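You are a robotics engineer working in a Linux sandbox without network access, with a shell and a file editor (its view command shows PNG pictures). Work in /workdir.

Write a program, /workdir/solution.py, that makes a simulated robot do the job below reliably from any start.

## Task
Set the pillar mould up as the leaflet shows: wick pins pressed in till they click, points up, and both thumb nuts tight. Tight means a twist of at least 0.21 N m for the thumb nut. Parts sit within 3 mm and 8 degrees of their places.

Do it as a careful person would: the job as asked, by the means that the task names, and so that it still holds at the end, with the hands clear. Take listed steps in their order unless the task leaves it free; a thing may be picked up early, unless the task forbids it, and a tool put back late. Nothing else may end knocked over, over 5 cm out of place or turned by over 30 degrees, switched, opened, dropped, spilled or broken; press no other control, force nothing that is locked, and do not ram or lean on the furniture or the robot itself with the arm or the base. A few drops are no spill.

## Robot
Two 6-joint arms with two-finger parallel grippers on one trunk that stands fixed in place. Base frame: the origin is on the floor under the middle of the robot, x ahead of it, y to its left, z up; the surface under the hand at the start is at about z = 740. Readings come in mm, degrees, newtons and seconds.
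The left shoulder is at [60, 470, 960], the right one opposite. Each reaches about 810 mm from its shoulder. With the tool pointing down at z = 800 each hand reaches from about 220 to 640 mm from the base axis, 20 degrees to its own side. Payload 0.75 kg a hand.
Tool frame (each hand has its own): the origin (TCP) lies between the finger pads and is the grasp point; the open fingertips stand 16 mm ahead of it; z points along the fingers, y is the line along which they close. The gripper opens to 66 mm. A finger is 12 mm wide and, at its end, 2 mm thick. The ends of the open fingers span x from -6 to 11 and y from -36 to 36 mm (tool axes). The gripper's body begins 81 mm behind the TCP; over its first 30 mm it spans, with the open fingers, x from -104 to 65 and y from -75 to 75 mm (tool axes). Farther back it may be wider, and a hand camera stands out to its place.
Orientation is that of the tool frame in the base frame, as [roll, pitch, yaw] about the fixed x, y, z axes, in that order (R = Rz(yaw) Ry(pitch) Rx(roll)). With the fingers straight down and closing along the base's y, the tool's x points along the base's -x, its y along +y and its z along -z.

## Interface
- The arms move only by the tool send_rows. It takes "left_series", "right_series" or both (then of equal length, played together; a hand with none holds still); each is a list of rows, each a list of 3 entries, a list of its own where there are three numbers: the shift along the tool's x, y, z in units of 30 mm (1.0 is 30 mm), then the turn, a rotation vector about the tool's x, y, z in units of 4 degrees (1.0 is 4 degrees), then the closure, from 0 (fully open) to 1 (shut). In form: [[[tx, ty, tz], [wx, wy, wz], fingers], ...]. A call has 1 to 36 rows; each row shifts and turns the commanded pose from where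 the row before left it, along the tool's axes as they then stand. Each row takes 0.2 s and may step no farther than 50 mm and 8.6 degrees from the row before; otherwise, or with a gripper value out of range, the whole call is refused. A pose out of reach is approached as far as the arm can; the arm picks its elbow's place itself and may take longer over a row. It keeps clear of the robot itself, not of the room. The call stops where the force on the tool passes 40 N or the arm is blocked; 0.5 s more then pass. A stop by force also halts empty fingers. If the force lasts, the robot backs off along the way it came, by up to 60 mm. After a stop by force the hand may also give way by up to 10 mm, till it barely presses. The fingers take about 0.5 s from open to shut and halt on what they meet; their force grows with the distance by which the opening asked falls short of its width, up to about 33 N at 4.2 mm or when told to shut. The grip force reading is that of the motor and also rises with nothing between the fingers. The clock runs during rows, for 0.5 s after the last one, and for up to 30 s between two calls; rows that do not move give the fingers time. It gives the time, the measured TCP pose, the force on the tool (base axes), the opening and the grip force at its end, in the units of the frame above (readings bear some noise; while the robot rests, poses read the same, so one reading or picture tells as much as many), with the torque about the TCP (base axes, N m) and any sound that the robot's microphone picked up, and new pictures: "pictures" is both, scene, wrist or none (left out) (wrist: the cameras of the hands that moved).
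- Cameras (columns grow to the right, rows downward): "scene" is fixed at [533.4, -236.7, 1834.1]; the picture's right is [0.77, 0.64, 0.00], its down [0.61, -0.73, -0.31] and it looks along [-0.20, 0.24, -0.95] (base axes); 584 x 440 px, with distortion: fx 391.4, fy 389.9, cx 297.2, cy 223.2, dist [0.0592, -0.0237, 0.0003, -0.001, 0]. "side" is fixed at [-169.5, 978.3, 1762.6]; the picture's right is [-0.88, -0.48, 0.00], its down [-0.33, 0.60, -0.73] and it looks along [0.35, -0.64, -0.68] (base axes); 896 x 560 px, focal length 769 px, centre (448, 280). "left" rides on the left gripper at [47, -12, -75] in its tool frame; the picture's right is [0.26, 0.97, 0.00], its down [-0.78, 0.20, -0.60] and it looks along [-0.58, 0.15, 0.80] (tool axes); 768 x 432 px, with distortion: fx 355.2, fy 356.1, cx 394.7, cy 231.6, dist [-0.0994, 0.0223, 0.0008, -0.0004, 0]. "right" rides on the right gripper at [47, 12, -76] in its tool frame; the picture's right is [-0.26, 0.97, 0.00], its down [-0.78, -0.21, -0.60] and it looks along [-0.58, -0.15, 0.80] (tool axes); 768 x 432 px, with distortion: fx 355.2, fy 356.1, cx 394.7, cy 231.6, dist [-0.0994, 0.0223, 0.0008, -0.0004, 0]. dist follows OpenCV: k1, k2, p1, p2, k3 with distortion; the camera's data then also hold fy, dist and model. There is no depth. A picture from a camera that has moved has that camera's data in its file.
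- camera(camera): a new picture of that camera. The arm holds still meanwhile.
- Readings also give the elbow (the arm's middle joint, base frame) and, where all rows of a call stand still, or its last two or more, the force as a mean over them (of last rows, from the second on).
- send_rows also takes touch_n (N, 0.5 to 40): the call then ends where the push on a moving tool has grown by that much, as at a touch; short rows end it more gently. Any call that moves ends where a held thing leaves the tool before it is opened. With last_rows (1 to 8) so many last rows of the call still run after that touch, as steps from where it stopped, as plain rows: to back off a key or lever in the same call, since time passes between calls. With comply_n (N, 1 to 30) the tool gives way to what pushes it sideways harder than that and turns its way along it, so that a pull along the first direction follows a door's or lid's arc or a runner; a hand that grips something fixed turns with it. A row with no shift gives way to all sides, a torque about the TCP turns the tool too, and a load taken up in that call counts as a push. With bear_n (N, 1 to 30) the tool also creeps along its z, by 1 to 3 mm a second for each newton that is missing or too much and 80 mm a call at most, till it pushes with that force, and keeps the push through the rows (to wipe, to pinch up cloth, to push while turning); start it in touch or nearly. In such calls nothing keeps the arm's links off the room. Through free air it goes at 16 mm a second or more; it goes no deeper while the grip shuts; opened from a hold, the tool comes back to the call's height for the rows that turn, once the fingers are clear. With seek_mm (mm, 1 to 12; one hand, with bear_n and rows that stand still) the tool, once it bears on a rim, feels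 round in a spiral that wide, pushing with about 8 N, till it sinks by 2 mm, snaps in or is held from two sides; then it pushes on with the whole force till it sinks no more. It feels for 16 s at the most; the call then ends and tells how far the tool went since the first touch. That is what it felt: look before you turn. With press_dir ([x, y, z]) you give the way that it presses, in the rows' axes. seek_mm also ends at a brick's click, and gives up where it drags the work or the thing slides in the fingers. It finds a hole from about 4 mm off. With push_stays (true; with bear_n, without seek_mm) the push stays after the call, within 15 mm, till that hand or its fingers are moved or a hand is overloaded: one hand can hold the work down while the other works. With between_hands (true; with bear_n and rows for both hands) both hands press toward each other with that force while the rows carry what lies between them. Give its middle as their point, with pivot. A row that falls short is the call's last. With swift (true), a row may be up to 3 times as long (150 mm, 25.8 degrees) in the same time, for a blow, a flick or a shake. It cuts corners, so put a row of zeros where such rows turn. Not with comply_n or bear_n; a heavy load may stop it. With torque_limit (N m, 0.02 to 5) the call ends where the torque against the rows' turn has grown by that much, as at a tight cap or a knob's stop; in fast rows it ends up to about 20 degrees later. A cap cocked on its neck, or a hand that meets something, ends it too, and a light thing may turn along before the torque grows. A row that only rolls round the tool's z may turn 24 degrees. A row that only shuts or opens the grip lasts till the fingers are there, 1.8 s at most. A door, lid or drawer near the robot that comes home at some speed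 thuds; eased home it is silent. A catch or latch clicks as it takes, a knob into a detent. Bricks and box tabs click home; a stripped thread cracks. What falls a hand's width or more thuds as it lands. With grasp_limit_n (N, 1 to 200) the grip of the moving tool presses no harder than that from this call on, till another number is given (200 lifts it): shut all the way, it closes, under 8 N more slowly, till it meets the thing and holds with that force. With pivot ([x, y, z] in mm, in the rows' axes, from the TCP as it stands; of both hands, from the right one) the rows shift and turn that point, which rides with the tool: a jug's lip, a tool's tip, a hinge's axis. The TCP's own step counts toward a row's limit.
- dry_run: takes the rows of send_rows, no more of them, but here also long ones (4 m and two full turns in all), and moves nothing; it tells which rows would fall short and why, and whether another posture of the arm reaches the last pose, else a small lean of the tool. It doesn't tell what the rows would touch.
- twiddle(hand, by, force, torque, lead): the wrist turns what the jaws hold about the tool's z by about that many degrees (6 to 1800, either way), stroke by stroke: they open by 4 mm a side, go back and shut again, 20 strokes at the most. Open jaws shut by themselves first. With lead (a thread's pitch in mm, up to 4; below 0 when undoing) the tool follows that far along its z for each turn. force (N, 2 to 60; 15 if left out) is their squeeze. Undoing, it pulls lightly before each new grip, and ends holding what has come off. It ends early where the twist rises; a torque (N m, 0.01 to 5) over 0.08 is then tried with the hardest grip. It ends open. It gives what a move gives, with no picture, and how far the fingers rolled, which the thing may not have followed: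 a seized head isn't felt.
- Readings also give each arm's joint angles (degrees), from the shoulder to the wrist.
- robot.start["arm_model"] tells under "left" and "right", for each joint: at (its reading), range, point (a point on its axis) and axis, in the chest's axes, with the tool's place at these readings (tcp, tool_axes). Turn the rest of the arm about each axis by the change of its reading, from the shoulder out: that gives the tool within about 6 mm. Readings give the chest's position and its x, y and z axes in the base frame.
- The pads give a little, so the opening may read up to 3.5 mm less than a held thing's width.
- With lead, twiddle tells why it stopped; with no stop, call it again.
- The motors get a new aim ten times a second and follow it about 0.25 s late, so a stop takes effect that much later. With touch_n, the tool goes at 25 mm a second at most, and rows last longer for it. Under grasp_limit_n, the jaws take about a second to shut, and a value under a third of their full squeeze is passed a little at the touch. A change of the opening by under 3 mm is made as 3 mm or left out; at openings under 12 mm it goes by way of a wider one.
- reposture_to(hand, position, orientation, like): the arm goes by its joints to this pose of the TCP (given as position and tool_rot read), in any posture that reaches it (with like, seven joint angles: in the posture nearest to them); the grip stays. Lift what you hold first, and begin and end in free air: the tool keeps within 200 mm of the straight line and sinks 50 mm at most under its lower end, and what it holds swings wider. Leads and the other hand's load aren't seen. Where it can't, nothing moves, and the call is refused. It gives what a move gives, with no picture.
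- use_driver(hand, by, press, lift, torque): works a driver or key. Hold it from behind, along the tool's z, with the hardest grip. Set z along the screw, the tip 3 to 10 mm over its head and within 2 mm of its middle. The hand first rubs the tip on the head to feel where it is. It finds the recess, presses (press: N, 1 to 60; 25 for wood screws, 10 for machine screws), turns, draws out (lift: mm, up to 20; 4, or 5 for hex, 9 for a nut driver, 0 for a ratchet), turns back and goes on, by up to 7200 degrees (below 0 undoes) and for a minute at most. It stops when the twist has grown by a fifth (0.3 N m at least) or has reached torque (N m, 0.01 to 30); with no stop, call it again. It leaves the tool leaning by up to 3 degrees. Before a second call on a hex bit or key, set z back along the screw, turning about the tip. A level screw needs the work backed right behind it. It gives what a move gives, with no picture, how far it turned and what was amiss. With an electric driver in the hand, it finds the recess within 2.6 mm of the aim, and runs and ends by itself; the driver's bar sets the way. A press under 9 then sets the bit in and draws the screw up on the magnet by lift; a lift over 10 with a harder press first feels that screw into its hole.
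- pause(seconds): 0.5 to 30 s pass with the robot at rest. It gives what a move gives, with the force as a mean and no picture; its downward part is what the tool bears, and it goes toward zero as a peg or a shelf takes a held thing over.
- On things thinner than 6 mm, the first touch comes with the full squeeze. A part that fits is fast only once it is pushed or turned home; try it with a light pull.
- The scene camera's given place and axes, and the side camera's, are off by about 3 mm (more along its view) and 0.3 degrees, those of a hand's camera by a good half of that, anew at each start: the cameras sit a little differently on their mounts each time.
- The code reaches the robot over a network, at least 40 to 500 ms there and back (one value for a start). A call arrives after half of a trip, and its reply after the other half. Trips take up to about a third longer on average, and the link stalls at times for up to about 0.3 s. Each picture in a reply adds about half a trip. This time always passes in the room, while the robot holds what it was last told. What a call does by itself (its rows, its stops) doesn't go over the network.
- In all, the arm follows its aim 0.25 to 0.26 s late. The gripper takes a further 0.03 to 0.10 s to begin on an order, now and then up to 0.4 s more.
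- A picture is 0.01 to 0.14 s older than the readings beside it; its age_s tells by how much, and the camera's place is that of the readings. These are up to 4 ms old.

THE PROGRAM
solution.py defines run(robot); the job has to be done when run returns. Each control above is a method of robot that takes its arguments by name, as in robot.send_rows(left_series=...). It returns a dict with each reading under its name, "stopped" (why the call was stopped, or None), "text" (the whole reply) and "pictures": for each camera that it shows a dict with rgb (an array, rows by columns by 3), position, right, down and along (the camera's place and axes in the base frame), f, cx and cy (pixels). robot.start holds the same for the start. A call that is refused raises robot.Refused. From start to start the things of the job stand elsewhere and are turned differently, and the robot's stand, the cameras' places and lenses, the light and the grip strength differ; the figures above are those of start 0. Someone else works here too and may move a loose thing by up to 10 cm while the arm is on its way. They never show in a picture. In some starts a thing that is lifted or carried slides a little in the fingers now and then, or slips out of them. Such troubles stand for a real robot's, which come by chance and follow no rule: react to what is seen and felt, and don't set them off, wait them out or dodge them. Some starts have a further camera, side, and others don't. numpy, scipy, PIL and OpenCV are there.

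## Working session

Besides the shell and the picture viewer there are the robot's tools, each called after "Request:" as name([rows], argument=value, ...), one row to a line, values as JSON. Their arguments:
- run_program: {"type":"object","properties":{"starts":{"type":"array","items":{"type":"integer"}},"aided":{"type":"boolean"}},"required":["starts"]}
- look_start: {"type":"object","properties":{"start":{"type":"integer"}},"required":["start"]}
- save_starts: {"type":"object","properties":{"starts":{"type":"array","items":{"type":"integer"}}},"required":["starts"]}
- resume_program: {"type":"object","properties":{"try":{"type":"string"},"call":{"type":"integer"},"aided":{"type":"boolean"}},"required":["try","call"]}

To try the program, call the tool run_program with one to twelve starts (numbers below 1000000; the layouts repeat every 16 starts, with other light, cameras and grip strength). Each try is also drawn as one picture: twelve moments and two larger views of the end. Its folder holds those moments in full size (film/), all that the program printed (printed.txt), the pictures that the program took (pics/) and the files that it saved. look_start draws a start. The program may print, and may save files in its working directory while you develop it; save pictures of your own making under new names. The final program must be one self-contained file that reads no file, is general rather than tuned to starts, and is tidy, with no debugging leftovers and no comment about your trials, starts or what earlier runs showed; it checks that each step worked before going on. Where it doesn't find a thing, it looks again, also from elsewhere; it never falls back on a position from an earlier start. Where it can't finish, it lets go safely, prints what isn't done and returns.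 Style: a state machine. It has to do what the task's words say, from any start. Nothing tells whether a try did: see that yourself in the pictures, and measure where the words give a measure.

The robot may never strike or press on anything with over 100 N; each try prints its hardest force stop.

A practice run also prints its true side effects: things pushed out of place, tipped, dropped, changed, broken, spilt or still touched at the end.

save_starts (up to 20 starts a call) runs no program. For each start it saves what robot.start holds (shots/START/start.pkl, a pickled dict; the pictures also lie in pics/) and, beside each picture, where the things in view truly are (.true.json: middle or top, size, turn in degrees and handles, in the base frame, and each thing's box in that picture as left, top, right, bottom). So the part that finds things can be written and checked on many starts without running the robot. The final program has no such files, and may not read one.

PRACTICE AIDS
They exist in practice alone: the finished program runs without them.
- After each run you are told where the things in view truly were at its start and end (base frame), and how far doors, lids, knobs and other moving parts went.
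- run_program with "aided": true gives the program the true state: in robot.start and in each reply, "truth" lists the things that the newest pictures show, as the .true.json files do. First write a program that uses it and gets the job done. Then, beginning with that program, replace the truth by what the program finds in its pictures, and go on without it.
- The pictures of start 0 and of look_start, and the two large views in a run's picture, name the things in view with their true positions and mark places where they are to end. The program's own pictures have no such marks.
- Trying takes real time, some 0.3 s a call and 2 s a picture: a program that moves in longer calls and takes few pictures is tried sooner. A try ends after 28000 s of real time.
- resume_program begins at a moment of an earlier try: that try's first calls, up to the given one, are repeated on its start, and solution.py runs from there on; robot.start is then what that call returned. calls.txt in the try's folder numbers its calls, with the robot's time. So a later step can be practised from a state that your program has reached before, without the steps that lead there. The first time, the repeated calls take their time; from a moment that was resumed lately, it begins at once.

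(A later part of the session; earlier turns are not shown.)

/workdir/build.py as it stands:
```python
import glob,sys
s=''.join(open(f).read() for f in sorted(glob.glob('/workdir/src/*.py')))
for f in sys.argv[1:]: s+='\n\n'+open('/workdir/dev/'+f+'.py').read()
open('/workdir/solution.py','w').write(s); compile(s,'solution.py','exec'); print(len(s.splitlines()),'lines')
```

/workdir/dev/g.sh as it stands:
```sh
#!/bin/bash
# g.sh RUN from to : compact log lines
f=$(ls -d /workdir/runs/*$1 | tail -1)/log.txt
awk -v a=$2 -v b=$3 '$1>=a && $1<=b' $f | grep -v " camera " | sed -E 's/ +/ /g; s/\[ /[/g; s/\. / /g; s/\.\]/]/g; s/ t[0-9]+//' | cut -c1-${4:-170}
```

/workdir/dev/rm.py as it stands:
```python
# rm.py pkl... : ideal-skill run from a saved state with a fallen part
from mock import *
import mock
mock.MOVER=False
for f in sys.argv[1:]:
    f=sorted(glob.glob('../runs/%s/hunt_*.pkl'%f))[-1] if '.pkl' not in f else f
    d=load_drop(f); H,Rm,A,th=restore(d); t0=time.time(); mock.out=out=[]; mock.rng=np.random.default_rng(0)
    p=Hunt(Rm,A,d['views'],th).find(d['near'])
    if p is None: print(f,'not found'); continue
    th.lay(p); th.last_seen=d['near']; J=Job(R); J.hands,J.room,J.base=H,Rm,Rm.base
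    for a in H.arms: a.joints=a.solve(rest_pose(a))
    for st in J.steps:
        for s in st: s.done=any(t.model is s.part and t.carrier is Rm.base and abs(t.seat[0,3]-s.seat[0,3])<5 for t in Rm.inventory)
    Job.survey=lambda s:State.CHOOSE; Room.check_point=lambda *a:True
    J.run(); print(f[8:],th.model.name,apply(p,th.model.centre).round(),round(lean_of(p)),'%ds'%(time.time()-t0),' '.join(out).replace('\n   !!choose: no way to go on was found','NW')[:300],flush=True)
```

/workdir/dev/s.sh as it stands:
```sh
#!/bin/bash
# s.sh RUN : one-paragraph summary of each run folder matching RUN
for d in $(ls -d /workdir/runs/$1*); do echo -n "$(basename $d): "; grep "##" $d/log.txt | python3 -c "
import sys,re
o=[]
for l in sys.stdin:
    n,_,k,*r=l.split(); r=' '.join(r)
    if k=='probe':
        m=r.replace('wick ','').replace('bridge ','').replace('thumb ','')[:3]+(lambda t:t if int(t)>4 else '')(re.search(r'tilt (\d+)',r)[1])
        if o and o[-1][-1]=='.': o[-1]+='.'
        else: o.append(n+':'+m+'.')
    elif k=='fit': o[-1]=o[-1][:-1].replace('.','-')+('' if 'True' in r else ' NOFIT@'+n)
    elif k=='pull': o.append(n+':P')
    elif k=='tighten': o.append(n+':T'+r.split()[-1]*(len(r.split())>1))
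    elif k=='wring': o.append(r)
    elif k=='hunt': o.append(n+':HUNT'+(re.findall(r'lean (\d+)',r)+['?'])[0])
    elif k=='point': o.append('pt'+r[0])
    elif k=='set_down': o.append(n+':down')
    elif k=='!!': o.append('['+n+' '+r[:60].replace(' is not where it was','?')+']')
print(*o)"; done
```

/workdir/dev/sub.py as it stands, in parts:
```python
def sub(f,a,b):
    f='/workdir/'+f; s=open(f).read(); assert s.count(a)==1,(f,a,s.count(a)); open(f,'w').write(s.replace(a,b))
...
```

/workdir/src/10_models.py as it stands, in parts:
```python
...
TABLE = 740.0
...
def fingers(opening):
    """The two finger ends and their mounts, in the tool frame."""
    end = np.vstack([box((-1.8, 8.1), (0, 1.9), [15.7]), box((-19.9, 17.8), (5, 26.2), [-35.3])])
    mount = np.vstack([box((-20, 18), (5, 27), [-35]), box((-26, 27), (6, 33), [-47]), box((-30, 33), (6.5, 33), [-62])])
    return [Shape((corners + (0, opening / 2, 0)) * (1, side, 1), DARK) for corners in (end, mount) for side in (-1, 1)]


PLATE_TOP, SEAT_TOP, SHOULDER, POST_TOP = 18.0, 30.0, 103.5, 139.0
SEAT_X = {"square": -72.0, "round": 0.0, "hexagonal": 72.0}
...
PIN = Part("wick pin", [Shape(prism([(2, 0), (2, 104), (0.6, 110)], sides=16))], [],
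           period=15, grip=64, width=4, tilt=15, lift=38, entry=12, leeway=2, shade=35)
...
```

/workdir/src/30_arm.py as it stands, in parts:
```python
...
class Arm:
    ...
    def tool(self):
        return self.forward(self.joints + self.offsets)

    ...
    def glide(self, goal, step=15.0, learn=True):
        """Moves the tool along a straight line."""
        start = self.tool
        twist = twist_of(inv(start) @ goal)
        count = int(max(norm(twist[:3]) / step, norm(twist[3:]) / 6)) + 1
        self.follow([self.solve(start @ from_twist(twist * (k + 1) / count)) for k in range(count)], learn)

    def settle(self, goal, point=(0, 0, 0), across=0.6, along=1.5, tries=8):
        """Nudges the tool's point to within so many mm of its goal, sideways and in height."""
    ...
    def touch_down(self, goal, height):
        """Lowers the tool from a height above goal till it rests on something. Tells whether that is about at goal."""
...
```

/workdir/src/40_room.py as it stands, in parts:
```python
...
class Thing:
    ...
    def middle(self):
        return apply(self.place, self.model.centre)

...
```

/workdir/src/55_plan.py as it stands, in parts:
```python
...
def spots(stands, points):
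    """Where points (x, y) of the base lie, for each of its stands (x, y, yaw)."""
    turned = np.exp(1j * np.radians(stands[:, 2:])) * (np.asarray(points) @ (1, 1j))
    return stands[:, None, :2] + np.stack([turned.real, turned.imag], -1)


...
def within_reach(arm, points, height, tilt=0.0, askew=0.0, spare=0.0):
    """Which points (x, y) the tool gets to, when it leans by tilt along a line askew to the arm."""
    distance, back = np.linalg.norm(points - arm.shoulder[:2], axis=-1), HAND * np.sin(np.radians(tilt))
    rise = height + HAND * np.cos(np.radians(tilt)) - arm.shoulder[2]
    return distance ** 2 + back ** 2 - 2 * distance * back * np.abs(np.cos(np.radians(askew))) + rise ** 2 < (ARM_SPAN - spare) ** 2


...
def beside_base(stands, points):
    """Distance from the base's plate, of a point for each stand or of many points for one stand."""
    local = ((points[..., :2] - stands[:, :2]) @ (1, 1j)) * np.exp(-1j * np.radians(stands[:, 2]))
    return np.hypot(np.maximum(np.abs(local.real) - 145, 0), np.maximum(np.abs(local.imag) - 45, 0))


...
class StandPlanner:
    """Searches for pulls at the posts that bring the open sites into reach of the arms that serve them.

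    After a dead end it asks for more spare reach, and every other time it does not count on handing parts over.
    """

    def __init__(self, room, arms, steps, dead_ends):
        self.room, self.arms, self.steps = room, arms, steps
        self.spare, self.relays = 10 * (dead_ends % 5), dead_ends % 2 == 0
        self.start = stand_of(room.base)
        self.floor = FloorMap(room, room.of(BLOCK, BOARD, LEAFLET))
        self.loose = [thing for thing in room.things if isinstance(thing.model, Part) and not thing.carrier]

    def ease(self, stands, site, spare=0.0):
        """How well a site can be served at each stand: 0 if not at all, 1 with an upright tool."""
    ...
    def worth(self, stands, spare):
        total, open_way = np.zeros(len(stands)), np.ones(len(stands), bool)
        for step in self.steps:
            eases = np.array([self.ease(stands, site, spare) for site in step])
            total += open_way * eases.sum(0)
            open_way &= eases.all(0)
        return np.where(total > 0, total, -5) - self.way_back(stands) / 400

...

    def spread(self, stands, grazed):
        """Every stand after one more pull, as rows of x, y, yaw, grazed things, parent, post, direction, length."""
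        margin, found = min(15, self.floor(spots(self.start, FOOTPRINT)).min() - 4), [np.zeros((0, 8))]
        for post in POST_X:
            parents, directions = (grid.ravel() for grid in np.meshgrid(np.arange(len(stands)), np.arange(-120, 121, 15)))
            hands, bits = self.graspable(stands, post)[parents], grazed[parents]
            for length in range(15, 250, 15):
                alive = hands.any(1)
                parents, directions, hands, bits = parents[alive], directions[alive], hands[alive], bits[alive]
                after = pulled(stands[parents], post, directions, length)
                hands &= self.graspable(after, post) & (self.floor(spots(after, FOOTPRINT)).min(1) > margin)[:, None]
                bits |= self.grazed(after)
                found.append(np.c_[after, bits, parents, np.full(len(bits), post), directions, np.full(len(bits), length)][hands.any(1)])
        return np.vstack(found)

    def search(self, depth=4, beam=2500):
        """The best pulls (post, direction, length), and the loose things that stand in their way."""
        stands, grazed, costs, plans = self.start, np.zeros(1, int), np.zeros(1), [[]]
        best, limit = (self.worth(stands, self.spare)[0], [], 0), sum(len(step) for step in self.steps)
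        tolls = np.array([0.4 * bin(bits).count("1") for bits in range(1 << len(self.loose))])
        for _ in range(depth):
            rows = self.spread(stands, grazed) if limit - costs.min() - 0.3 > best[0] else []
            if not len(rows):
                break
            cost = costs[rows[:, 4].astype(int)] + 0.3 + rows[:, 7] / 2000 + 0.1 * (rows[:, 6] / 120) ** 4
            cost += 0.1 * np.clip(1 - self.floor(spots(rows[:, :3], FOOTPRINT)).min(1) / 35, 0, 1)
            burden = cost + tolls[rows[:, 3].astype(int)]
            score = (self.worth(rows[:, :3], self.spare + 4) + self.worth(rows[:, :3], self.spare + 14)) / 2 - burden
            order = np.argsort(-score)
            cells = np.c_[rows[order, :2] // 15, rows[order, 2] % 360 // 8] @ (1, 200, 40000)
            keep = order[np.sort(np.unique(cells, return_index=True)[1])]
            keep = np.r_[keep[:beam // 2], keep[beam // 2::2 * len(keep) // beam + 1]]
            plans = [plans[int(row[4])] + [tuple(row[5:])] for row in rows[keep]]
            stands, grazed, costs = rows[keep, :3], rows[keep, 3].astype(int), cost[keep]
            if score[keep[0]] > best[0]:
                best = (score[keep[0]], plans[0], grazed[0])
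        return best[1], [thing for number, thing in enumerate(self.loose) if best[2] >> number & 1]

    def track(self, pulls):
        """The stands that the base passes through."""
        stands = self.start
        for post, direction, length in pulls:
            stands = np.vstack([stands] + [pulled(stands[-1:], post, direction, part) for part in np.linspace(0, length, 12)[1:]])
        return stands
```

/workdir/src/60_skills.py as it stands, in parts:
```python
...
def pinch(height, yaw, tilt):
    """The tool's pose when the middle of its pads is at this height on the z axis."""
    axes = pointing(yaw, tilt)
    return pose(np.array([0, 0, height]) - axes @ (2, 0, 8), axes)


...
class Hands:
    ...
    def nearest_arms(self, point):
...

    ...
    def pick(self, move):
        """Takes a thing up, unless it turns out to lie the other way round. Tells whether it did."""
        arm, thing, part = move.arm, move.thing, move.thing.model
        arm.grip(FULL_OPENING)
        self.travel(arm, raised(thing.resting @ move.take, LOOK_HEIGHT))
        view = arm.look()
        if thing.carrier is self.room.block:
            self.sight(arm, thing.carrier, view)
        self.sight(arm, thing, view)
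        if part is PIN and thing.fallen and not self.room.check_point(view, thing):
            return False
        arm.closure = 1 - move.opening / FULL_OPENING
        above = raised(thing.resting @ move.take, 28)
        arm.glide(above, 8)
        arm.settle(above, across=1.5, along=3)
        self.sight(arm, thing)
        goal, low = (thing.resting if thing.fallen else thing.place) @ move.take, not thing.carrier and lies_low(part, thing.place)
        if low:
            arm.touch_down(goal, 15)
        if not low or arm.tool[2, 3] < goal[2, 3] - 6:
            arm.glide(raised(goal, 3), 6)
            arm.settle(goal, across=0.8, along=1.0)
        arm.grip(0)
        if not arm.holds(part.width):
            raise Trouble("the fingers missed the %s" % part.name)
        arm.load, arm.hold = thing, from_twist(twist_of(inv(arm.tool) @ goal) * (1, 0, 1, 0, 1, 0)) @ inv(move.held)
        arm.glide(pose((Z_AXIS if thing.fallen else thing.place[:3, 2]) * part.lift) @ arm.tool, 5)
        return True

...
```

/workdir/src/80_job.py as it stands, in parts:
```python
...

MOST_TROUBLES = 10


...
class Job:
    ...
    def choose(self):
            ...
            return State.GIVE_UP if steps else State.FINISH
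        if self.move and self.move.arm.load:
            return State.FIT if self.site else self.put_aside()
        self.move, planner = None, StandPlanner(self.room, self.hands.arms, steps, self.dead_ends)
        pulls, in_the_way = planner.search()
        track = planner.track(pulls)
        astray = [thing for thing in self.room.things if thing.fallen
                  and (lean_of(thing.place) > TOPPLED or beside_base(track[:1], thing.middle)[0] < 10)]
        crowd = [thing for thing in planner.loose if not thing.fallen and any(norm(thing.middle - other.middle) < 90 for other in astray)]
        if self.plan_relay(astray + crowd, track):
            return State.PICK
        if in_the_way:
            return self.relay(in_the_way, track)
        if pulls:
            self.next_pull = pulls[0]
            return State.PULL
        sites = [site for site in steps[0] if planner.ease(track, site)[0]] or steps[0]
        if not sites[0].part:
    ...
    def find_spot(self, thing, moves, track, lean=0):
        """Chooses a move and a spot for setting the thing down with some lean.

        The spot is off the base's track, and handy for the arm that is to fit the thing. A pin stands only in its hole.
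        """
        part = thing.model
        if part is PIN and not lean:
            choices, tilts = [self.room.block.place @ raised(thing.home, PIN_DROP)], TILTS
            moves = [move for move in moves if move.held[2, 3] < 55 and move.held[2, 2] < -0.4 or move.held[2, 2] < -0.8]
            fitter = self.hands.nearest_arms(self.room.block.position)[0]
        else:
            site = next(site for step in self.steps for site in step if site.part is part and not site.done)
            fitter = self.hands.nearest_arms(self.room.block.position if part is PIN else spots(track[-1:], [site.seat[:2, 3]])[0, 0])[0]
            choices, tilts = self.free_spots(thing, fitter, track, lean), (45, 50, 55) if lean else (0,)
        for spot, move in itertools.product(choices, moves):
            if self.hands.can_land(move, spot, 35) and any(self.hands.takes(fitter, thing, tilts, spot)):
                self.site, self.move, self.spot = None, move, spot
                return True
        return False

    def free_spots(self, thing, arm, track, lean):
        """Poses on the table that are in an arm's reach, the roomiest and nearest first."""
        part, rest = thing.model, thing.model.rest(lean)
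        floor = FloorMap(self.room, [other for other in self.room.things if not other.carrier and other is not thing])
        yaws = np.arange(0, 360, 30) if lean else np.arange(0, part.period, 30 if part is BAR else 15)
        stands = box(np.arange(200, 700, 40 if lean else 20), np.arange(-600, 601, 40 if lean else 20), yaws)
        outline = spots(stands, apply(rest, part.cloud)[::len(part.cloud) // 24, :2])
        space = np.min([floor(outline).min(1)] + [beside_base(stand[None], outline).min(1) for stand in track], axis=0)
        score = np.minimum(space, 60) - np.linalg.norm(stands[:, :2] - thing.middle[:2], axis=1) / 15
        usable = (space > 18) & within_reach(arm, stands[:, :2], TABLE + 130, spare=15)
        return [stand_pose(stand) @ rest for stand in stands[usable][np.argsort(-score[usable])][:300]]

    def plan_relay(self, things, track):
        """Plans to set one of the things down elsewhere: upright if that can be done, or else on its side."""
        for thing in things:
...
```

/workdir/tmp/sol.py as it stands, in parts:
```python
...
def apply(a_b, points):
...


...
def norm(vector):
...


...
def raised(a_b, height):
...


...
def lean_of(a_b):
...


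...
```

```bash
cd /workdir/dev; cat > e1.py <<'E'
from sub import *
f='src/55_plan.py'
sub(f,'''    After a dead end it asks for more spare reach, and every other time it does not count on handing parts over.
''','''    After a dead end it asks for more spare reach and for room round fallen parts, and every other time
    it does not count on handing parts over.
''')
sub(f,'''        self.loose = [thing for thing in room.things if isinstance(thing.model, Part) and not thing.carrier]
''','''        self.loose = [thing for thing in room.things if isinstance(thing.model, Part) and not thing.carrier]
        self.shunned = [thing for thing in self.loose if dead_ends and thing.fallen and beside_base(self.start, thing.middle)[0] > 0]
''')
sub(f,'''        total, open_way = np.zeros(len(stands)), np.ones(len(stands), bool)
''','''        total, open_way = np.zeros(len(stands)), np.ones(len(stands), bool)
        for thing in self.shunned:
            open_way &= beside_base(stands, thing.middle) > 70
''')
sub(f,'''        tolls = np.array([0.4 * bin(bits).count("1") for bits in range(1 << len(self.loose))])
''','''        tolls = np.array([sum(9 if thing in self.shunned else 0.4 for thing in self.flagged(bits)) for bits in range(1 << len(self.loose))])
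''')
sub(f,'''[thing for number, thing in enumerate(self.loose) if best[2] >> number & 1]''','self.flagged(best[2])')
sub(f,'''    def spread(self''','''    def flagged(self, bits):
        return [thing for number, thing in enumerate(self.loose) if bits >> number & 1]

    def spread(self''')
f='src/80_job.py'
sub(f,'''            fitter = self.hands.nearest_arms(self.room.block.position if part is PIN else spots(track[-1:], [site.seat[:2, 3]])[0, 0])[0]
''','''            goal = self.room.block.position if part is PIN else thing.middle if lean else spots(track[-1:], [site.seat[:2, 3]])[0, 0]
            fitter = self.hands.nearest_arms(goal)[0]
''')
sub(f,'''        crowd = [thing for thing in planner.loose if not thing.fallen and any(norm(thing.middle - other.middle) < 90 for other in astray)]
''','''        crowd = [thing for thing in planner.loose if not thing.fallen and any(norm(thing.middle - other.middle) < CROWDED for other in astray)]
''')
sub(f,'''        usable = (space > 18) & within_reach(arm, stands[:, :2], TABLE + 130, spare=15)
''','''        usable = (space > 18) & within_reach(arm, stands[:, :2], TABLE + 130, spare=15)
        for other in self.room.things:
            if other.fallen and not thing.fallen:
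                usable &= np.linalg.norm(stands[:, :2] - other.middle[:2], axis=1) > CROWDED + 20
''')
sub(f,"MOST_TROUBLES = 10\n","MOST_TROUBLES, CROWDED = 10, 100.0\n")
f='src/60_skills.py'
sub(f,'''        if low:
            arm.touch_down(goal, 15)
        if not low or arm.tool[2, 3] < goal[2, 3] - 6:
            arm.glide(raised(goal, 3), 6)
            arm.settle(goal, across=0.8, along=1.0)
''','''        if low:
            arm.touch_down(goal, 15)
        if not low or arm.tool[2, 3] < goal[2, 3] - 6:
            arm.glide(raised(goal, 3), 6)
            arm.settle(goal, across=0.8, along=1.0)
        elif part is PIN and abs(lean_of(thing.place) - 90) < 6:
            goal = raised(goal, apply(arm.tool, fingers(0)[0].corners)[:, 2].min() + PIN.width / 2 - apply(goal, PADS)[2])
''')
sub(f,"axes @ (2, 0, 8), axes)","axes @ PADS, axes)")
sub('src/10_models.py','''PLATE_TOP, SEAT_TOP,''','''PADS = np.array([2.0, 0.0, 8.0])
PLATE_TOP, SEAT_TOP,''')
E
python3 e1.py; (timeout 500 python3 rm.py 037_start121 > ../tmp/m3.txt 2>&1 &) ; timeout 500 python3 rm.py 037_start122 ; sleep 20; cat ../tmp/m3.txt; ls ../runs/03[25]*/hunt_*.pkl | wc -l
```

```text
037_start122/hunt_0355.pkl wick pin [429. 195. 738.] 93 81s NW P-122/-120/195 Lpin65>488,369 P122/15/15 P-122/75/90 P-122/90/105 Lpin0 Lsqu0 Lrou0 Rhex0>480,-140 P122/30/180 Rhex0 P-122/105/105 Rbar0 Rwas0 Rwas25 Rnut0 Rnut25 T T OK
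55
```

```bash
cd /workdir; sleep 60; cat tmp/m3.txt; python3 build.py x_log; cd dev; (timeout 3000 python3 rm.py $(ls ../runs/03[57]*/hunt_*.pkl | grep -v 037_start126) > ../tmp/m4.txt 2>&1 &)
```

```text
037_start121/hunt_0547.pkl thumb nut [ 358. -323.  760.] 179 165s Rnut130>524,-326 Rnut55>520,-328 Rnut55>520,-328 Rnut55>520,-328 Rnut55>520,-328 Rnut55>520,-328 Rnut55>520,-328 Rnut55>520,-328 Rnut55>520,-328 Rnut55>520,-328 Rnut55>520,-328 Rnut55>520,-328 Rnut55>520,-328 Rnut55>520,-328 Rnut55>520,-328 Rnut55>520,-328 Rnut55>520,-328 Rnut55>520,-328 Rnut55>520,
2164 lines
```

Request:
run_program(starts=[140,141,142,143,144,145,146,148,150,152,155,160])

```text
start 140: the program ran to its end; ended at 1408 s after 827 calls; force stops 0; side effects: none; picture: runs/039_start140/film.png
truly, at the start (base frame, mm): mould base middle [538.0, -116.0, 809.0], turned 166.0 degrees; square mould tube middle [582.0, 411.0, 782.0], turned 101.0 degrees; round mould tube middle [428.0, 70.0, 782.0], turned 8.0 degrees; hexagonal mould tube middle [375.0, 229.0, 782.0], turned 5.0 degrees; bridge bar middle [591.0, -403.0, 771.0], turned -82.0 degrees; washer middle [496.0, -334.0, 764.0], turned -82.0 degrees; washer middle [503.0, -387.0, 764.0], turned -82.0 degrees; wick pin middle [479.0, 295.0, 803.0], turned -53.0 degrees; wick pin middle [509.0, 255.0, 803.0], turned -53.0 degrees; wick pin middle [539.0, 215.0, 803.0], turned -53.0 degrees; thumb nut middle [511.0, -441.0, 770.0], turned -82.0 degrees; thumb nut middle [518.0, -494.0, 770.0], turned -82.0 degrees; pin block middle [510.0, 257.0, 757.0], turned -53.0 degrees; parts board middle [547.0, -409.0, 753.0], turned -82.0 degrees
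truly, at the end (base frame, mm): mould base middle [396.0, -197.0, 809.0], turned 87.0 degrees; square mould tube middle [392.0, -268.0, 800.0], turned -3.0 degrees; round mould tube middle [396.0, -197.0, 800.0], turned -13.0 degrees; hexagonal mould tube middle [400.0, -125.0, 800.0], turned -33.0 degrees; bridge bar middle [396.0, -196.0, 848.0], turned 87.0 degrees; washer middle [403.0, -76.0, 855.0], turned -94.0 degrees; wick pin middle [400.0, -125.0, 813.0], turned 15.0 degrees; wick pin middle [396.0, -197.0, 813.0], turned -111.0 degrees; wick pin middle [392.0, -269.0, 813.0], turned -133.0 degrees; thumb nut middle [389.0, -319.0, 865.0], turned -39.0 degrees; thumb nut middle [403.0, -75.0, 865.0], turned -55.0 degrees; parts board middle [547.0, -409.0, 753.0], turned -82.0 degrees
fit: the square tube slipped out
The mould is set up.

start 141: the program ran to its end; ended at 2718 s after 1456 calls; force stops 0; side effects: mould nut on the floor; picture: runs/039_start141/film.png
truly, at the start (base frame, mm): mould base middle [512.0, 83.0, 809.0], turned 104.0 degrees; square mould tube middle [665.0, 533.0, 782.0], turned -32.0 degrees; round mould tube middle [412.0, 504.0, 782.0], turned 151.0 degrees; hexagonal mould tube middle [371.0, 250.0, 782.0], turned 71.0 degrees; bridge bar middle [563.0, -268.0, 771.0], turned -78.0 degrees; washer middle [463.0, -206.0, 764.0], turned -78.0 degrees; washer middle [474.0, -259.0, 764.0], turned -78.0 degrees; wick pin middle [475.0, 346.0, 803.0], turned -100.0 degrees; wick pin middle [466.0, 297.0, 803.0], turned -100.0 degrees; thumb nut middle [486.0, -312.0, 770.0], turned -78.0 degrees; thumb nut middle [497.0, -365.0, 770.0], turned -78.0 degrees; pin block middle [477.0, 347.0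, 757.0], turned -100.0 degrees; parts board middle [519.0, -277.0, 753.0], turned -78.0 degrees
truly, at the end (base frame, mm): mould base middle [354.0, -168.0, 809.0], turned 88.0 degrees; square mould tube middle [352.0, -240.0, 800.0], turned -91.0 degrees; round mould tube middle [354.0, -168.0, 800.0], turned 80.0 degrees; hexagonal mould tube middle [356.0, -96.0, 800.0], turned 29.0 degrees; bridge bar middle [354.0, -168.0, 848.0], turned -91.0 degrees; washer middle [351.0, -291.0, 855.0], turned -45.0 degrees; washer middle [357.0, -46.0, 855.0], turned -91.0 degrees; wick pin middle [356.0, -96.0, 813.0], turned -3.0 degrees; wick pin middle [354.0, -168.0, 813.0], turned -102.0 degrees; wick pin middle [352.0, -240.0, 813.0], turned -102.0 degrees; thumb nut middle [351.0, -290.0, 873.0], turned -122.0 degrees; thumb nut middle [-100.0, -688.0, 15.0], turned -170.0 degrees; pin block middle [476.0, 347.0, 757.0], turned -99.0 degrees
fit: the thumb nut slipped out
search: the thumb nut was not found
search: the thumb nut was not found
search: the thumb nut was not found
search: the thumb nut was not found
search: the thumb nut was not found
search: the thumb nut was not found
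search: the thumb nut was not found
search: the thumb nut was not found
search: the thumb nut was not found
Not done: thumb nut, tightening, tightening

start 142: the program ran to its end; ended at 1097 s after 656 calls; force stops 0; side effects: none; picture: runs/039_start142/film.png
truly, at the start (base frame, mm): mould base middle [314.0, -169.0, 809.0], turned 97.0 degrees; square mould tube middle [434.0, 11.0, 782.0], turned -178.0 degrees; round mould tube middle [563.0, 76.0, 782.0], turned -54.0 degrees; hexagonal mould tube middle [288.0, 329.0, 782.0], turned -97.0 degrees; bridge bar middle [552.0, -330.0, 771.0], turned -99.0 degrees; washer middle [481.0, -236.0, 764.0], turned -99.0 degrees; washer middle [473.0, -290.0, 764.0], turned -99.0 degrees; wick pin middle [537.0, 304.0, 803.0], turned -86.0 degrees; wick pin middle [540.0, 254.0, 803.0], turned -86.0 degrees; wick pin middle [543.0, 204.0, 803.0], turned -86.0 degrees; thumb nut middle [464.0, -343.0, 770.0], turned -99.0 degrees; thumb nut middle [456.0, -396.0, 770.0], turned -99.0 degrees; parts board middle [508.0, -323.0, 753.0], turned -99.0 degrees; pin block middle [541.0, 255.0, 757.0], turned -86.0 degrees; leaflet middle [746.0, -153.0, 873.0], turned -94.0 degrees
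truly, at the end (base frame, mm): mould base middle [308.0, -137.0, 809.0], turned 89.0 degrees; square mould tube middle [307.0, -209.0, 800.0], turned 179.0 degrees; round mould tube middle [308.0, -137.0, 800.0], turned -96.0 degrees; hexagonal mould tube middle [309.0, -65.0, 800.0], turned -151.0 degrees; bridge bar middle [308.0, -136.0, 848.0], turned -91.0 degrees; washer middle [305.0, -259.0, 855.0], turned -76.0 degrees; washer middle [310.0, -15.0, 855.0], turned -76.0 degrees; wick pin middle [309.0, -65.0, 813.0], turned 39.0 degrees; wick pin middle [308.0, -137.0, 813.0], turned -80.0 degrees; wick pin middle [307.0, -209.0, 814.0], turned -121.0 degrees; thumb nut middle [306.0, -259.0, 865.0], turned -144.0 degrees; thumb nut middle [310.0, -15.0, 865.0], turned -53.0 degrees; parts board middle [508.0, -323.0, 753.0], turned -99.0 degrees
The mould is set up.

start 143: the program ran to its end; ended at 1483 s after 746 calls; force stops 0; side effects: none; picture: runs/039_start143/film.png
truly, at the start (base frame, mm): mould base middle [353.0, 91.0, 809.0], turned -74.0 degrees; square mould tube middle [554.0, 524.0, 782.0], turned 88.0 degrees; round mould tube middle [686.0, 318.0, 782.0], turned -11.0 degrees; hexagonal mould tube middle [560.0, 175.0, 782.0], turned 160.0 degrees; bridge bar middle [542.0, -216.0, 771.0], turned -103.0 degrees; washer middle [478.0, -118.0, 764.0], turned -103.0 degrees; washer middle [465.0, -171.0, 764.0], turned -103.0 degrees; wick pin middle [470.0, 428.0, 803.0], turned -107.0 degrees; wick pin middle [455.0, 380.0, 803.0], turned -107.0 degrees; wick pin middle [440.0, 332.0, 803.0], turned -107.0 degrees; thumb nut middle [453.0, -223.0, 770.0], turned -103.0 degrees; thumb nut middle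 [440.0, -276.0, 770.0], turned -103.0 degrees; pin block middle [457.0, 380.0, 757.0], turned -107.0 degrees; parts board middle [498.0, -206.0, 753.0], turned -103.0 degrees
truly, at the end (base frame, mm): mould base middle [361.0, -92.0, 809.0], turned -89.0 degrees; square mould tube middle [361.0, -20.0, 800.0], turned 1.0 degrees; round mould tube middle [362.0, -92.0, 800.0], turned -77.0 degrees; hexagonal mould tube middle [363.0, -164.0, 800.0], turned 151.0 degrees; bridge bar middle [362.0, -92.0, 848.0], turned -89.0 degrees; washer middle [364.0, -214.0, 855.0], turned -74.0 degrees; washer middle [361.0, 30.0, 855.0], turned -119.0 degrees; wick pin middle [363.0, -164.0, 813.0], turned 167.0 degrees; wick pin middle [361.0, -92.0, 813.0], turned 148.0 degrees; wick pin middle [360.0, -20.0, 813.0], turned 68.0 degrees; thumb nut middle [363.0, -214.0, 865.0], turned -79.0 degrees; thumb nut middle [360.0, 30.0, 865.0], turned -126.0 degrees; pin block middle [456.0, 380.0, 757.0], turned -108.0 degrees
pick: the hexagonal tube is not where it was
tighten: the base is not where it was
The mould is set up.

start 144: the program ran to its end; ended at 1291 s after 745 calls; force stops 0; side effects: none; picture: runs/039_start144/film.png
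truly, at the start (base frame, mm): mould base middle [379.0, 114.0, 809.0], turned 172.0 degrees; square mould tube middle [425.0, 449.0, 782.0], turned -119.0 degrees; round mould tube middle [298.0, 496.0, 782.0], turned -5.0 degrees; hexagonal mould tube middle [295.0, 298.0, 782.0], turned -42.0 degrees; bridge bar middle [421.0, -274.0, 771.0], turned -112.0 degrees; washer middle [372.0, -168.0, 764.0], turned -112.0 degrees; washer middle [352.0, -218.0, 764.0], turned -112.0 degrees; wick pin middle [509.0, 378.0, 803.0], turned -93.0 degrees; wick pin middle [507.0, 328.0, 803.0], turned -93.0 degrees; wick pin middle [504.0, 278.0, 803.0], turned -93.0 degrees; thumb nut middle [332.0, -268.0, 770.0], turned -112.0 degrees; thumb nut middle [312.0, -318.0, 770.0], turned -112.0 degrees; pin block middle [508.0, 329.0, 757.0], turned -93.0 degrees; parts board middle [379.0, -258.0, 753.0], turned -112.0 degrees; leaflet middle [657.0, 67.0, 873.0], turned -91.0 degrees
truly, at the end (base frame, mm): mould base middle [288.0, -6.0, 809.0], turned 80.0 degrees; square mould tube middle [276.0, -76.0, 800.0], turned 170.0 degrees; round mould tube middle [288.0, -6.0, 800.0], turned -133.0 degrees; hexagonal mould tube middle [301.0, 66.0, 800.0], turned -160.0 degrees; bridge bar middle [288.0, -6.0, 848.0], turned -100.0 degrees; washer middle [310.0, 115.0, 855.0], turned -71.0 degrees; wick pin middle [301.0, 65.0, 814.0], turned 165.0 degrees; wick pin middle [288.0, -6.0, 813.0], turned -149.0 degrees; thumb nut middle [267.0, -126.0, 865.0], turned -121.0 degrees; thumb nut middle [309.0, 114.0, 865.0], turned -90.0 degrees; parts board middle [379.0, -257.0, 753.0], turned -112.0 degrees; pin block middle [504.0, 328.0, 757.0], turned -94.0 degrees
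The mould is set up.

start 145: the program ran to its end; ended at 1352 s after 793 calls; force stops 0; side effects: none; picture: runs/039_start145/film.png
truly, at the start (base frame, mm): mould base middle [536.0, 4.0, 809.0], turned 60.0 degrees; square mould tube middle [433.0, 254.0, 782.0], turned -42.0 degrees; round mould tube middle [527.0, 290.0, 782.0], turned 134.0 degrees; hexagonal mould tube middle [370.0, -103.0, 782.0], turned 150.0 degrees; bridge bar middle [579.0, -401.0, 771.0], turned -115.0 degrees; washer middle [536.0, -292.0, 764.0], turned -115.0 degrees; washer middle [514.0, -341.0, 764.0], turned -115.0 degrees; wick pin middle [640.0, 343.0, 803.0], turned -100.0 degrees; wick pin middle [631.0, 294.0, 803.0], turned -100.0 degrees; wick pin middle [622.0, 245.0, 803.0], turned -100.0 degrees; thumb nut middle [491.0, -390.0, 770.0], turned -115.0 degrees; thumb nut middle [468.0, -439.0, 770.0], turned -115.0 degrees; parts board middle [539.0, -382.0, 753.0], turned -115.0 degrees
truly, at the end (base frame, mm): mould base middle [399.0, -180.0, 809.0], turned 90.0 degrees; square mould tube middle [400.0, -252.0, 800.0], turned -89.0 degrees; round mould tube middle [399.0, -180.0, 800.0], turned 94.0 degrees; hexagonal mould tube middle [398.0, -108.0, 800.0], turned 151.0 degrees; bridge bar middle [400.0, -180.0, 848.0], turned -90.0 degrees; washer middle [400.0, -303.0, 855.0], turned -105.0 degrees; washer middle [398.0, -58.0, 855.0], turned -105.0 degrees; wick pin middle [400.0, -252.0, 813.0], turned -178.0 degrees; wick pin middle [398.0, -108.0, 813.0], turned 3.0 degrees; wick pin middle [399.0, -180.0, 813.0], turned -166.0 degrees; thumb nut middle [400.0, -302.0, 865.0], turned -152.0 degrees; thumb nut middle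 [398.0, -58.0, 865.0], turned -117.0 degrees; parts board middle [539.0, -382.0, 753.0], turned -115.0 degrees
The mould is set up.

start 146: the program ran to its end; ended at 1164 s after 687 calls; force stops 0; side effects: none; picture: runs/039_start146/film.png
truly, at the start (base frame, mm): mould base middle [396.0, 19.0, 809.0], turned -79.0 degrees; square mould tube middle [350.0, 318.0, 782.0], turned 143.0 degrees; round mould tube middle [474.0, 443.0, 782.0], turned 93.0 degrees; hexagonal mould tube middle [514.0, 101.0, 782.0], turned 15.0 degrees; bridge bar middle [493.0, -321.0, 771.0], turned -96.0 degrees; washer middle [417.0, -231.0, 764.0], turned -96.0 degrees; washer middle [411.0, -285.0, 764.0], turned -96.0 degrees; wick pin middle [490.0, 342.0, 803.0], turned -77.0 degrees; wick pin middle [502.0, 294.0, 803.0], turned -77.0 degrees; wick pin middle [513.0, 245.0, 803.0], turned -77.0 degrees; thumb nut middle [405.0, -339.0, 770.0], turned -96.0 degrees; thumb nut middle [399.0, -392.0, 770.0], turned -96.0 degrees; parts board middle [448.0, -316.0, 753.0], turned -96.0 degrees; pin block middle [503.0, 295.0, 757.0], turned -77.0 degrees
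truly, at the end (base frame, mm): mould base middle [354.0, -33.0, 809.0], turned -93.0 degrees; square mould tube middle [357.0, 39.0, 800.0], turned 87.0 degrees; round mould tube middle [353.0, -33.0, 800.0], turned 40.0 degrees; hexagonal mould tube middle [349.0, -105.0, 800.0], turned -33.0 degrees; bridge bar middle [353.0, -33.0, 848.0], turned -93.0 degrees; washer middle [347.0, -155.0, 855.0], turned -93.0 degrees; washer middle [359.0, 89.0, 855.0], turned -63.0 degrees; wick pin middle [350.0, -105.0, 813.0], turned -147.0 degrees; wick pin middle [354.0, -33.0, 813.0], turned -92.0 degrees; wick pin middle [357.0, 39.0, 813.0], turned -128.0 degrees; thumb nut middle [347.0, -155.0, 865.0], turned -145.0 degrees; thumb nut middle [360.0, 89.0, 865.0], turned -42.0 degrees; parts board middle [448.0, -316.0, 753.0], turned -96.0 degrees; pin block middle [501.0, 295.0, 757.0], turned -77.0 degrees
The mould is set up.

start 148: the program ran to its end; ended at 1469 s after 897 calls; force stops 0; side effects: none; picture: runs/039_start148/film.png
truly, at the start (base frame, mm): mould base middle [534.0, 126.0, 809.0], turned 141.0 degrees; square mould tube middle [798.0, 329.0, 782.0], turned 111.0 degrees; round mould tube middle [465.0, 388.0, 782.0], turned -55.0 degrees; hexagonal mould tube middle [567.0, 301.0, 782.0], turned -104.0 degrees; bridge bar middle [544.0, -231.0, 771.0], turned -110.0 degrees; washer middle [493.0, -126.0, 764.0], turned -110.0 degrees; washer middle [474.0, -177.0, 764.0], turned -110.0 degrees; wick pin middle [615.0, 511.0, 803.0], turned -99.0 degrees; wick pin middle [606.0, 461.0, 803.0], turned -99.0 degrees; wick pin middle [598.0, 412.0, 803.0], turned -99.0 degrees; thumb nut middle [455.0, -227.0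, 770.0], turned -110.0 degrees; thumb nut middle [436.0, -278.0, 770.0], turned -110.0 degrees; parts board middle [502.0, -216.0, 753.0], turned -110.0 degrees; pin block middle [608.0, 462.0, 757.0], turned -99.0 degrees
truly, at the end (base frame, mm): mould base middle [381.0, -5.0, 809.0], turned 89.0 degrees; square mould tube middle [380.0, -76.0, 800.0], turned -91.0 degrees; round mould tube middle [381.0, -5.0, 800.0], turned -75.0 degrees; hexagonal mould tube middle [383.0, 68.0, 800.0], turned -151.0 degrees; bridge bar middle [382.0, -5.0, 848.0], turned -91.0 degrees; washer middle [379.0, -127.0, 855.0], turned -135.0 degrees; washer middle [383.0, 118.0, 855.0], turned -106.0 degrees; wick pin middle [382.0, 67.0, 813.0], turned -30.0 degrees; wick pin middle [381.0, -5.0, 813.0], turned 126.0 degrees; wick pin middle [380.0, -77.0, 813.0], turned -126.0 degrees; thumb nut middle [379.0, -127.0, 865.0], turned -128.0 degrees; thumb nut middle [383.0, 117.0, 865.0], turned -140.0 degrees
The mould is set up.

start 150: the program ran to its end; ended at 1511 s after 862 calls; force stops 0; side effects: none; picture: runs/039_start150/film.png
truly, at the start (base frame, mm): mould base middle [527.0, -127.0, 809.0], turned -83.0 degrees; square mould tube middle [397.0, 65.0, 782.0], turned -94.0 degrees; round mould tube middle [521.0, 96.0, 782.0], turned -42.0 degrees; hexagonal mould tube middle [392.0, -58.0, 782.0], turned 67.0 degrees; bridge bar middle [587.0, -468.0, 771.0], turned -113.0 degrees; washer middle [540.0, -361.0, 764.0], turned -113.0 degrees; washer middle [519.0, -410.0, 764.0], turned -113.0 degrees; wick pin middle [585.0, 292.0, 803.0], turned -99.0 degrees; wick pin middle [577.0, 243.0, 803.0], turned -99.0 degrees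; wick pin middle [569.0, 193.0, 803.0], turned -99.0 degrees; thumb nut middle [498.0, -460.0, 770.0], turned -113.0 degrees; thumb nut middle [477.0, -510.0, 770.0], turned -113.0 degrees; parts board middle [546.0, -451.0, 753.0], turned -113.0 degrees; pin block middle [579.0, 243.0, 757.0], turned -99.0 degrees
truly, at the end (base frame, mm): mould base middle [422.0, -209.0, 809.0], turned -88.0 degrees; square mould tube middle [420.0, -136.0, 800.0], turned 92.0 degrees; round mould tube middle [422.0, -209.0, 800.0], turned -55.0 degrees; hexagonal mould tube middle [425.0, -280.0, 800.0], turned 92.0 degrees; bridge bar middle [422.0, -209.0, 848.0], turned -88.0 degrees; washer middle [418.0, -87.0, 855.0], turned -73.0 degrees; washer middle [425.0, -330.0, 855.0], turned -118.0 degrees; wick pin middle [424.0, -281.0, 813.0], turned -162.0 degrees; wick pin middle [422.0, -209.0, 813.0], turned -86.0 degrees; wick pin middle [420.0, -137.0, 813.0], turned 70.0 degrees; thumb nut middle [418.0, -87.0, 865.0], turned -139.0 degrees; thumb nut middle [426.0, -331.0, 865.0], turned -109.0 degrees; parts board middle [546.0, -451.0, 753.0], turned -113.0 degrees
pick: the square tube is not where it was
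fit: the thumb nut slipped out
The mould is set up.

start 152: the program ran to its end; ended at 1473 s after 800 calls; force stops 0; side effects: none; picture: runs/039_start152/film.png
truly, at the start (base frame, mm): mould base middle [532.0, 41.0, 809.0], turned -55.0 degrees; square mould tube middle [361.0, 484.0, 782.0], turned 159.0 degrees; round mould tube middle [408.0, 392.0, 782.0], turned -71.0 degrees; hexagonal mould tube middle [417.0, 274.0, 782.0], turned 11.0 degrees; bridge bar middle [504.0, -257.0, 771.0], turned -98.0 degrees; washer middle [431.0, -166.0, 764.0], turned -98.0 degrees; washer middle [423.0, -219.0, 764.0], turned -98.0 degrees; wick pin middle [571.0, 342.0, 803.0], turned -95.0 degrees; wick pin middle [566.0, 292.0, 803.0], turned -95.0 degrees; wick pin middle [561.0, 242.0, 803.0], turned -95.0 degrees; thumb nut middle [416.0, -273.0, 770.0], turned -98.0 degrees; thumb nut middle [409.0, -326.0, 770.0], turned -98.0 degrees; parts board middle [459.0, -251.0, 753.0], turned -98.0 degrees; pin block middle [567.0, 293.0, 757.0], turned -96.0 degrees
truly, at the end (base frame, mm): mould base middle [352.0, 10.0, 809.0], turned -95.0 degrees; square mould tube middle [358.0, 82.0, 800.0], turned 85.0 degrees; round mould tube middle [352.0, 10.0, 800.0], turned -130.0 degrees; hexagonal mould tube middle [346.0, -62.0, 800.0], turned -35.0 degrees; bridge bar middle [352.0, 10.0, 848.0], turned -95.0 degrees; washer middle [342.0, -111.0, 855.0], turned -112.0 degrees; washer middle [363.0, 132.0, 855.0], turned -80.0 degrees; wick pin middle [346.0, -62.0, 814.0], turned -170.0 degrees; wick pin middle [352.0, 10.0, 813.0], turned -109.0 degrees; wick pin middle [358.0, 82.0, 813.0], turned 56.0 degrees; thumb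 nut middle [342.0, -112.0, 865.0], turned -129.0 degrees; thumb nut middle [362.0, 132.0, 865.0], turned -98.0 degrees; parts board middle [459.0, -251.0, 753.0], turned -98.0 degrees
The mould is set up.

start 155: the program ran to its end; ended at 1446 s after 646 calls; force stops 0; side effects: none; picture: runs/039_start155/film.png
truly, at the start (base frame, mm): mould base middle [401.0, -17.0, 809.0], turned -127.0 degrees; square mould tube middle [355.0, 177.0, 782.0], turned -87.0 degrees; round mould tube middle [392.0, 380.0, 782.0], turned 70.0 degrees; hexagonal mould tube middle [523.0, 413.0, 782.0], turned -117.0 degrees; bridge bar middle [450.0, -363.0, 771.0], turned -78.0 degrees; washer middle [350.0, -301.0, 764.0], turned -78.0 degrees; washer middle [361.0, -354.0, 764.0], turned -78.0 degrees; wick pin middle [610.0, 284.0, 803.0], turned -102.0 degrees; wick pin middle [600.0, 235.0, 803.0], turned -102.0 degrees; wick pin middle [589.0, 186.0, 803.0], turned -102.0 degrees; thumb nut middle [372.0, -407.0, 770.0], turned -78.0 degrees; thumb nut middle [383.0, -460.0, 770.0], turned -78.0 degrees; pin block middle [601.0, 236.0, 757.0], turned -102.0 degrees; parts board middle [406.0, -372.0, 753.0], turned -78.0 degrees; leaflet middle [660.0, -171.0, 873.0], turned -85.0 degrees
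truly, at the end (base frame, mm): mould base middle [381.0, -102.0, 809.0], turned -50.0 degrees; square mould tube middle [334.0, -47.0, 800.0], turned -50.0 degrees; round mould tube middle [381.0, -102.0, 800.0], turned 66.0 degrees; hexagonal mould tube middle [427.0, -156.0, 800.0], turned -110.0 degrees; bridge bar middle [381.0, -102.0, 848.0], turned -50.0 degrees; washer middle [301.0, -9.0, 855.0], turned -49.0 degrees; washer middle [459.0, -195.0, 855.0], turned -95.0 degrees; wick pin middle [335.0, -47.0, 813.0], turned -95.0 degrees; wick pin middle [381.0, -102.0, 813.0], turned 9.0 degrees; wick pin middle [428.0, -157.0, 813.0], turned -79.0 degrees; thumb nut middle [302.0, -9.0, 865.0], turned -12.0 degrees; thumb nut middle [460.0, -195.0, 865.0], turned -87.0 degrees; parts board middle [406.0, -372.0, 753.0], turned -78.0 degrees
The mould is set up.

start 160: the program ran to its end; ended at 1135 s after 667 calls; force stops 0; side effects: none; picture: runs/039_start160/film.png
truly, at the start (base frame, mm): mould base middle [379.0, 114.0, 809.0], turned 172.0 degrees; square mould tube middle [425.0, 449.0, 782.0], turned -119.0 degrees; round mould tube middle [298.0, 496.0, 782.0], turned -5.0 degrees; hexagonal mould tube middle [295.0, 298.0, 782.0], turned -42.0 degrees; bridge bar middle [421.0, -274.0, 771.0], turned -112.0 degrees; washer middle [372.0, -168.0, 764.0], turned -112.0 degrees; washer middle [352.0, -218.0, 764.0], turned -112.0 degrees; wick pin middle [509.0, 378.0, 803.0], turned -93.0 degrees; wick pin middle [507.0, 328.0, 803.0], turned -93.0 degrees; wick pin middle [504.0, 278.0, 803.0], turned -93.0 degrees; thumb nut middle [332.0, -268.0, 770.0], turned -112.0 degrees; thumb nut middle [312.0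, -318.0, 770.0], turned -112.0 degrees; parts board middle [379.0, -258.0, 753.0], turned -112.0 degrees; pin block middle [508.0, 329.0, 757.0], turned -93.0 degrees; leaflet middle [657.0, 67.0, 873.0], turned -91.0 degrees
truly, at the end (base frame, mm): mould base middle [262.0, -4.0, 809.0], turned -94.0 degrees; square mould tube middle [267.0, 68.0, 800.0], turned -4.0 degrees; round mould tube middle [262.0, -4.0, 800.0], turned 53.0 degrees; hexagonal mould tube middle [258.0, -76.0, 800.0], turned 27.0 degrees; bridge bar middle [263.0, -4.0, 848.0], turned -94.0 degrees; washer middle [254.0, -126.0, 855.0], turned -103.0 degrees; washer middle [271.0, 118.0, 855.0], turned -64.0 degrees; wick pin middle [257.0, -76.0, 814.0], turned -171.0 degrees; wick pin middle [262.0, -4.0, 813.0], turned 23.0 degrees; wick pin middle [267.0, 68.0, 813.0], turned 51.0 degrees; thumb nut middle [254.0, -126.0, 865.0], turned -99.0 degrees; thumb nut middle [270.0, 118.0, 865.0], turned -70.0 degrees; parts board middle [379.0, -257.0, 753.0], turned -112.0 degrees; pin block middle [507.0, 329.0, 757.0], turned -93.0 degrees
The mould is set up.
```

```bash
cd /workdir; cp -r src tmp/src_039; bash dev/s.sh 039 | cut -c1-420; for r in 140 141 150; do n=$(grep -m1 "slipped out" runs/039_start$r/log.txt | cut -d' ' -f1); bash dev/g.sh 039_start$r $((n-2)) $n 200; grep -m1 "## hunt" runs/039_start$r/log.txt; done; grep "## search" runs/039_start141/log.txt | tail -1 | cut -c1-200
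```

```text
039_start140: 81:down 106:down 135:P 162:P 183:P 205:P 229:pin 261:pin 293:pin [316 fit: the square tube slipped out] 342:HUNT0 366:squ 390:rou 416:hex 444:P 466:P 487:P 508:bar 535:was 562:was 596:nut 631:nut- 0.08 0.45 0.47 744:T 0.37 0.46 825:T [825 The mould is set up.]
039_start141: 81:P 105:P 126:P 152:pin 180:pin 217:pin 245:rou 274:hex 307:squ10 335:P 359:P 388:P 421:bar 461:was 501:was 537:nut [560 fit: the thumb nut slipped out] 586:HUNT? 600:HUNT? 616:HUNT? 632:HUNT? 645:HUNT? 661:HUNT? [661 search: the thumb nut was not found] 687:HUNT? 701:HUNT? 717:HUNT? 733:HUNT? 746:HUNT? 762:HUNT? [762 search: the thumb nut was not found] 784:HUNT? 798:HUNT? 814:HUNT? 830:HUNT? 843:HUNT
039_start142: 81:P 103:P 128:pin 157:pin 184:pin 217:hex 244:squ5 281:down 300:rou 333:P 353:bar 385:was 418:was 443:nut 475:nut- 0.47 0.42 564:T 0.40 0.45 654:T [654 The mould is set up.]
039_start143: 79:P 113:pin 144:pin 174:pin 206:squ [215 pick: the hexagonal tube?] 264:down 283:rou 314:down 335:hex 369:P 393:bar- 449:was 497:was8 528:nut 555:nut10- 0.34 0.44 653:T [660 tighten: the base?] 0.42 0.36 744:T [744 The mould is set up.]
039_start144: 81:pin-- 136:pin 164:pin--- 228:squ 256:rou 281:hex 310:P 333:P 360:P 385:bar 417:was 446:was20-- 501:nut 533:nut20- 0.34 0.31 648:T 0.36 0.41 743:T [743 The mould is set up.]
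039_start145: 83:down 108:P 131:P 154:pin5 187:pin9 218:pin 250:squ 278:rou 314:down 340:P 371:P 390:hex 415:P 448:bar 485:was 513:was 546:nut 580:nut-- 0.30 0.44 705:T 0.42 0.40 791:T [791 The mould is set up.]
039_start146: 77:P 102:pin--- 173:pin 207:pin- 251:squ 275:rou 305:hex 337:P 360:bar 392:was 430:was25- 476:nut 503:nut25- 0.41 0.47 609:T 0.42 0.48 685:T [685 The mould is set up.]
039_start148: 96:P 122:pin 150:pin 190:pin 222:rou 256:hex 296:down 325:squ 355:P 378:P 400:P 424:P 450:bar- 496:was 542:was29---- 622:nut 667:nut28--- 0.44 0.41 808:T 0.43 0.41 895:T [895 The mould is set up.]
039_start150: [63 pick: the square tube?] 111:down 136:P 158:P 188:pin 218:pin 249:pin 278:squ 306:rou 338:P 360:P 380:hex 407:P 430:P 465:bar 493:was 520:was [536 fit: the thumb nut slipped out] 562:HUNT35 596:down 635:nut-- 704:nut 0.42 0.39 793:T 0.43 0.40 860:T [860 The mould is set up.]
039_start152: 85:down 111:P 135:pin 166:pin 197:pin 227:squ 256:rou 285:hex 314:P 336:P 358:P 380:P 400:P 419:P 451:bar-- 519:was 547:was30 587:nut 626:nut29 0.48 0.44 708:T 0.29 0.41 798:T [798 The mould is set up.]
039_start155: 90:P 112:pin 142:pin5 173:pin10 201:squ 226:rou 257:hex 290:P 317:P 345:bar 370:was 399:was- 443:nut 487:nut 0.41 0.44 565:T 0.41 0.50 643:T [643 The mould is set up.]
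039_start160: 79:pin 114:pin 143:pin 176:squ 204:rou 235:hex 265:P 291:P 315:bar 342:was 376:was20--- 435:nut 461:nut20-- 0.42 0.41 586:T 0.42 0.41 665:T [665 The mould is set up.]
314 grip<pick<pick l [584.3 410.5 818.7] F [-3 0 4] T -0.01 w 42.2 33 
315 glide<pick<pick l [583.9 410.4 832.5] F [0 0 -8] T -0.01 w 42.2 33 
316 travel<travel<hover l [582.6 380.6 966.6] F [-9 2 -3] T -0.05 w 0.0 25 stopped in row 7 (left hand): the held thing left the tool; the commanded pose is now the measured one
316 ## !! fit: the square tube slipped out
342 ## hunt square tube [583. 423. 786.] lean 0 []
558 grip<pick<pick r [499.8 -363.9 778.5] F [4 1 0] T 0.01 w 29.1 33 
559 glide<pick<pick r [500.4 -363.8 800.1] F [-2 -0 -8] T -0.04 w 29.1 32 
560 travel<travel<hover r [501 -338.7 914.9] F [10 3 2] T -0.01 w 0.0 24 stopped in row 5 (right hand): the held thing left the tool; the commanded pose is now the measured one
560 ## !! fit: the thumb nut slipped out
586 ## hunt thumb nut none
534 grip<pick<pick r [499.6 -459.8 778 ] F [-2 -1 5] T -0.03 w 28.9 33 
535 glide<pick<pick r [500.5 -459.5 800.9] F [-4 -1 -9] T -0.04 w 28.9 32 
536 travel<travel<hover r [516.4 -340 924.7] F [10 3 3] T -0.02 w 0.0 25 heard: thud | stopped in row 10 (right hand): the held thing left the tool; the commanded pose is now the measured one
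536 ## !! fit: the thumb nut slipped out
562 ## hunt thumb nut [ 481. -267.  751.] lean 35 []
55 ## search [[287.0, -547.0], [893.0, 577.0]] [('leafl', 757, 109, -101), ('base', 510, 85, 104), ('parts', 521, -274, -78), ('pin b', 474, 351, 81), ('squar', 659, 539, 59), ('round', 409, 509, 8), 
```

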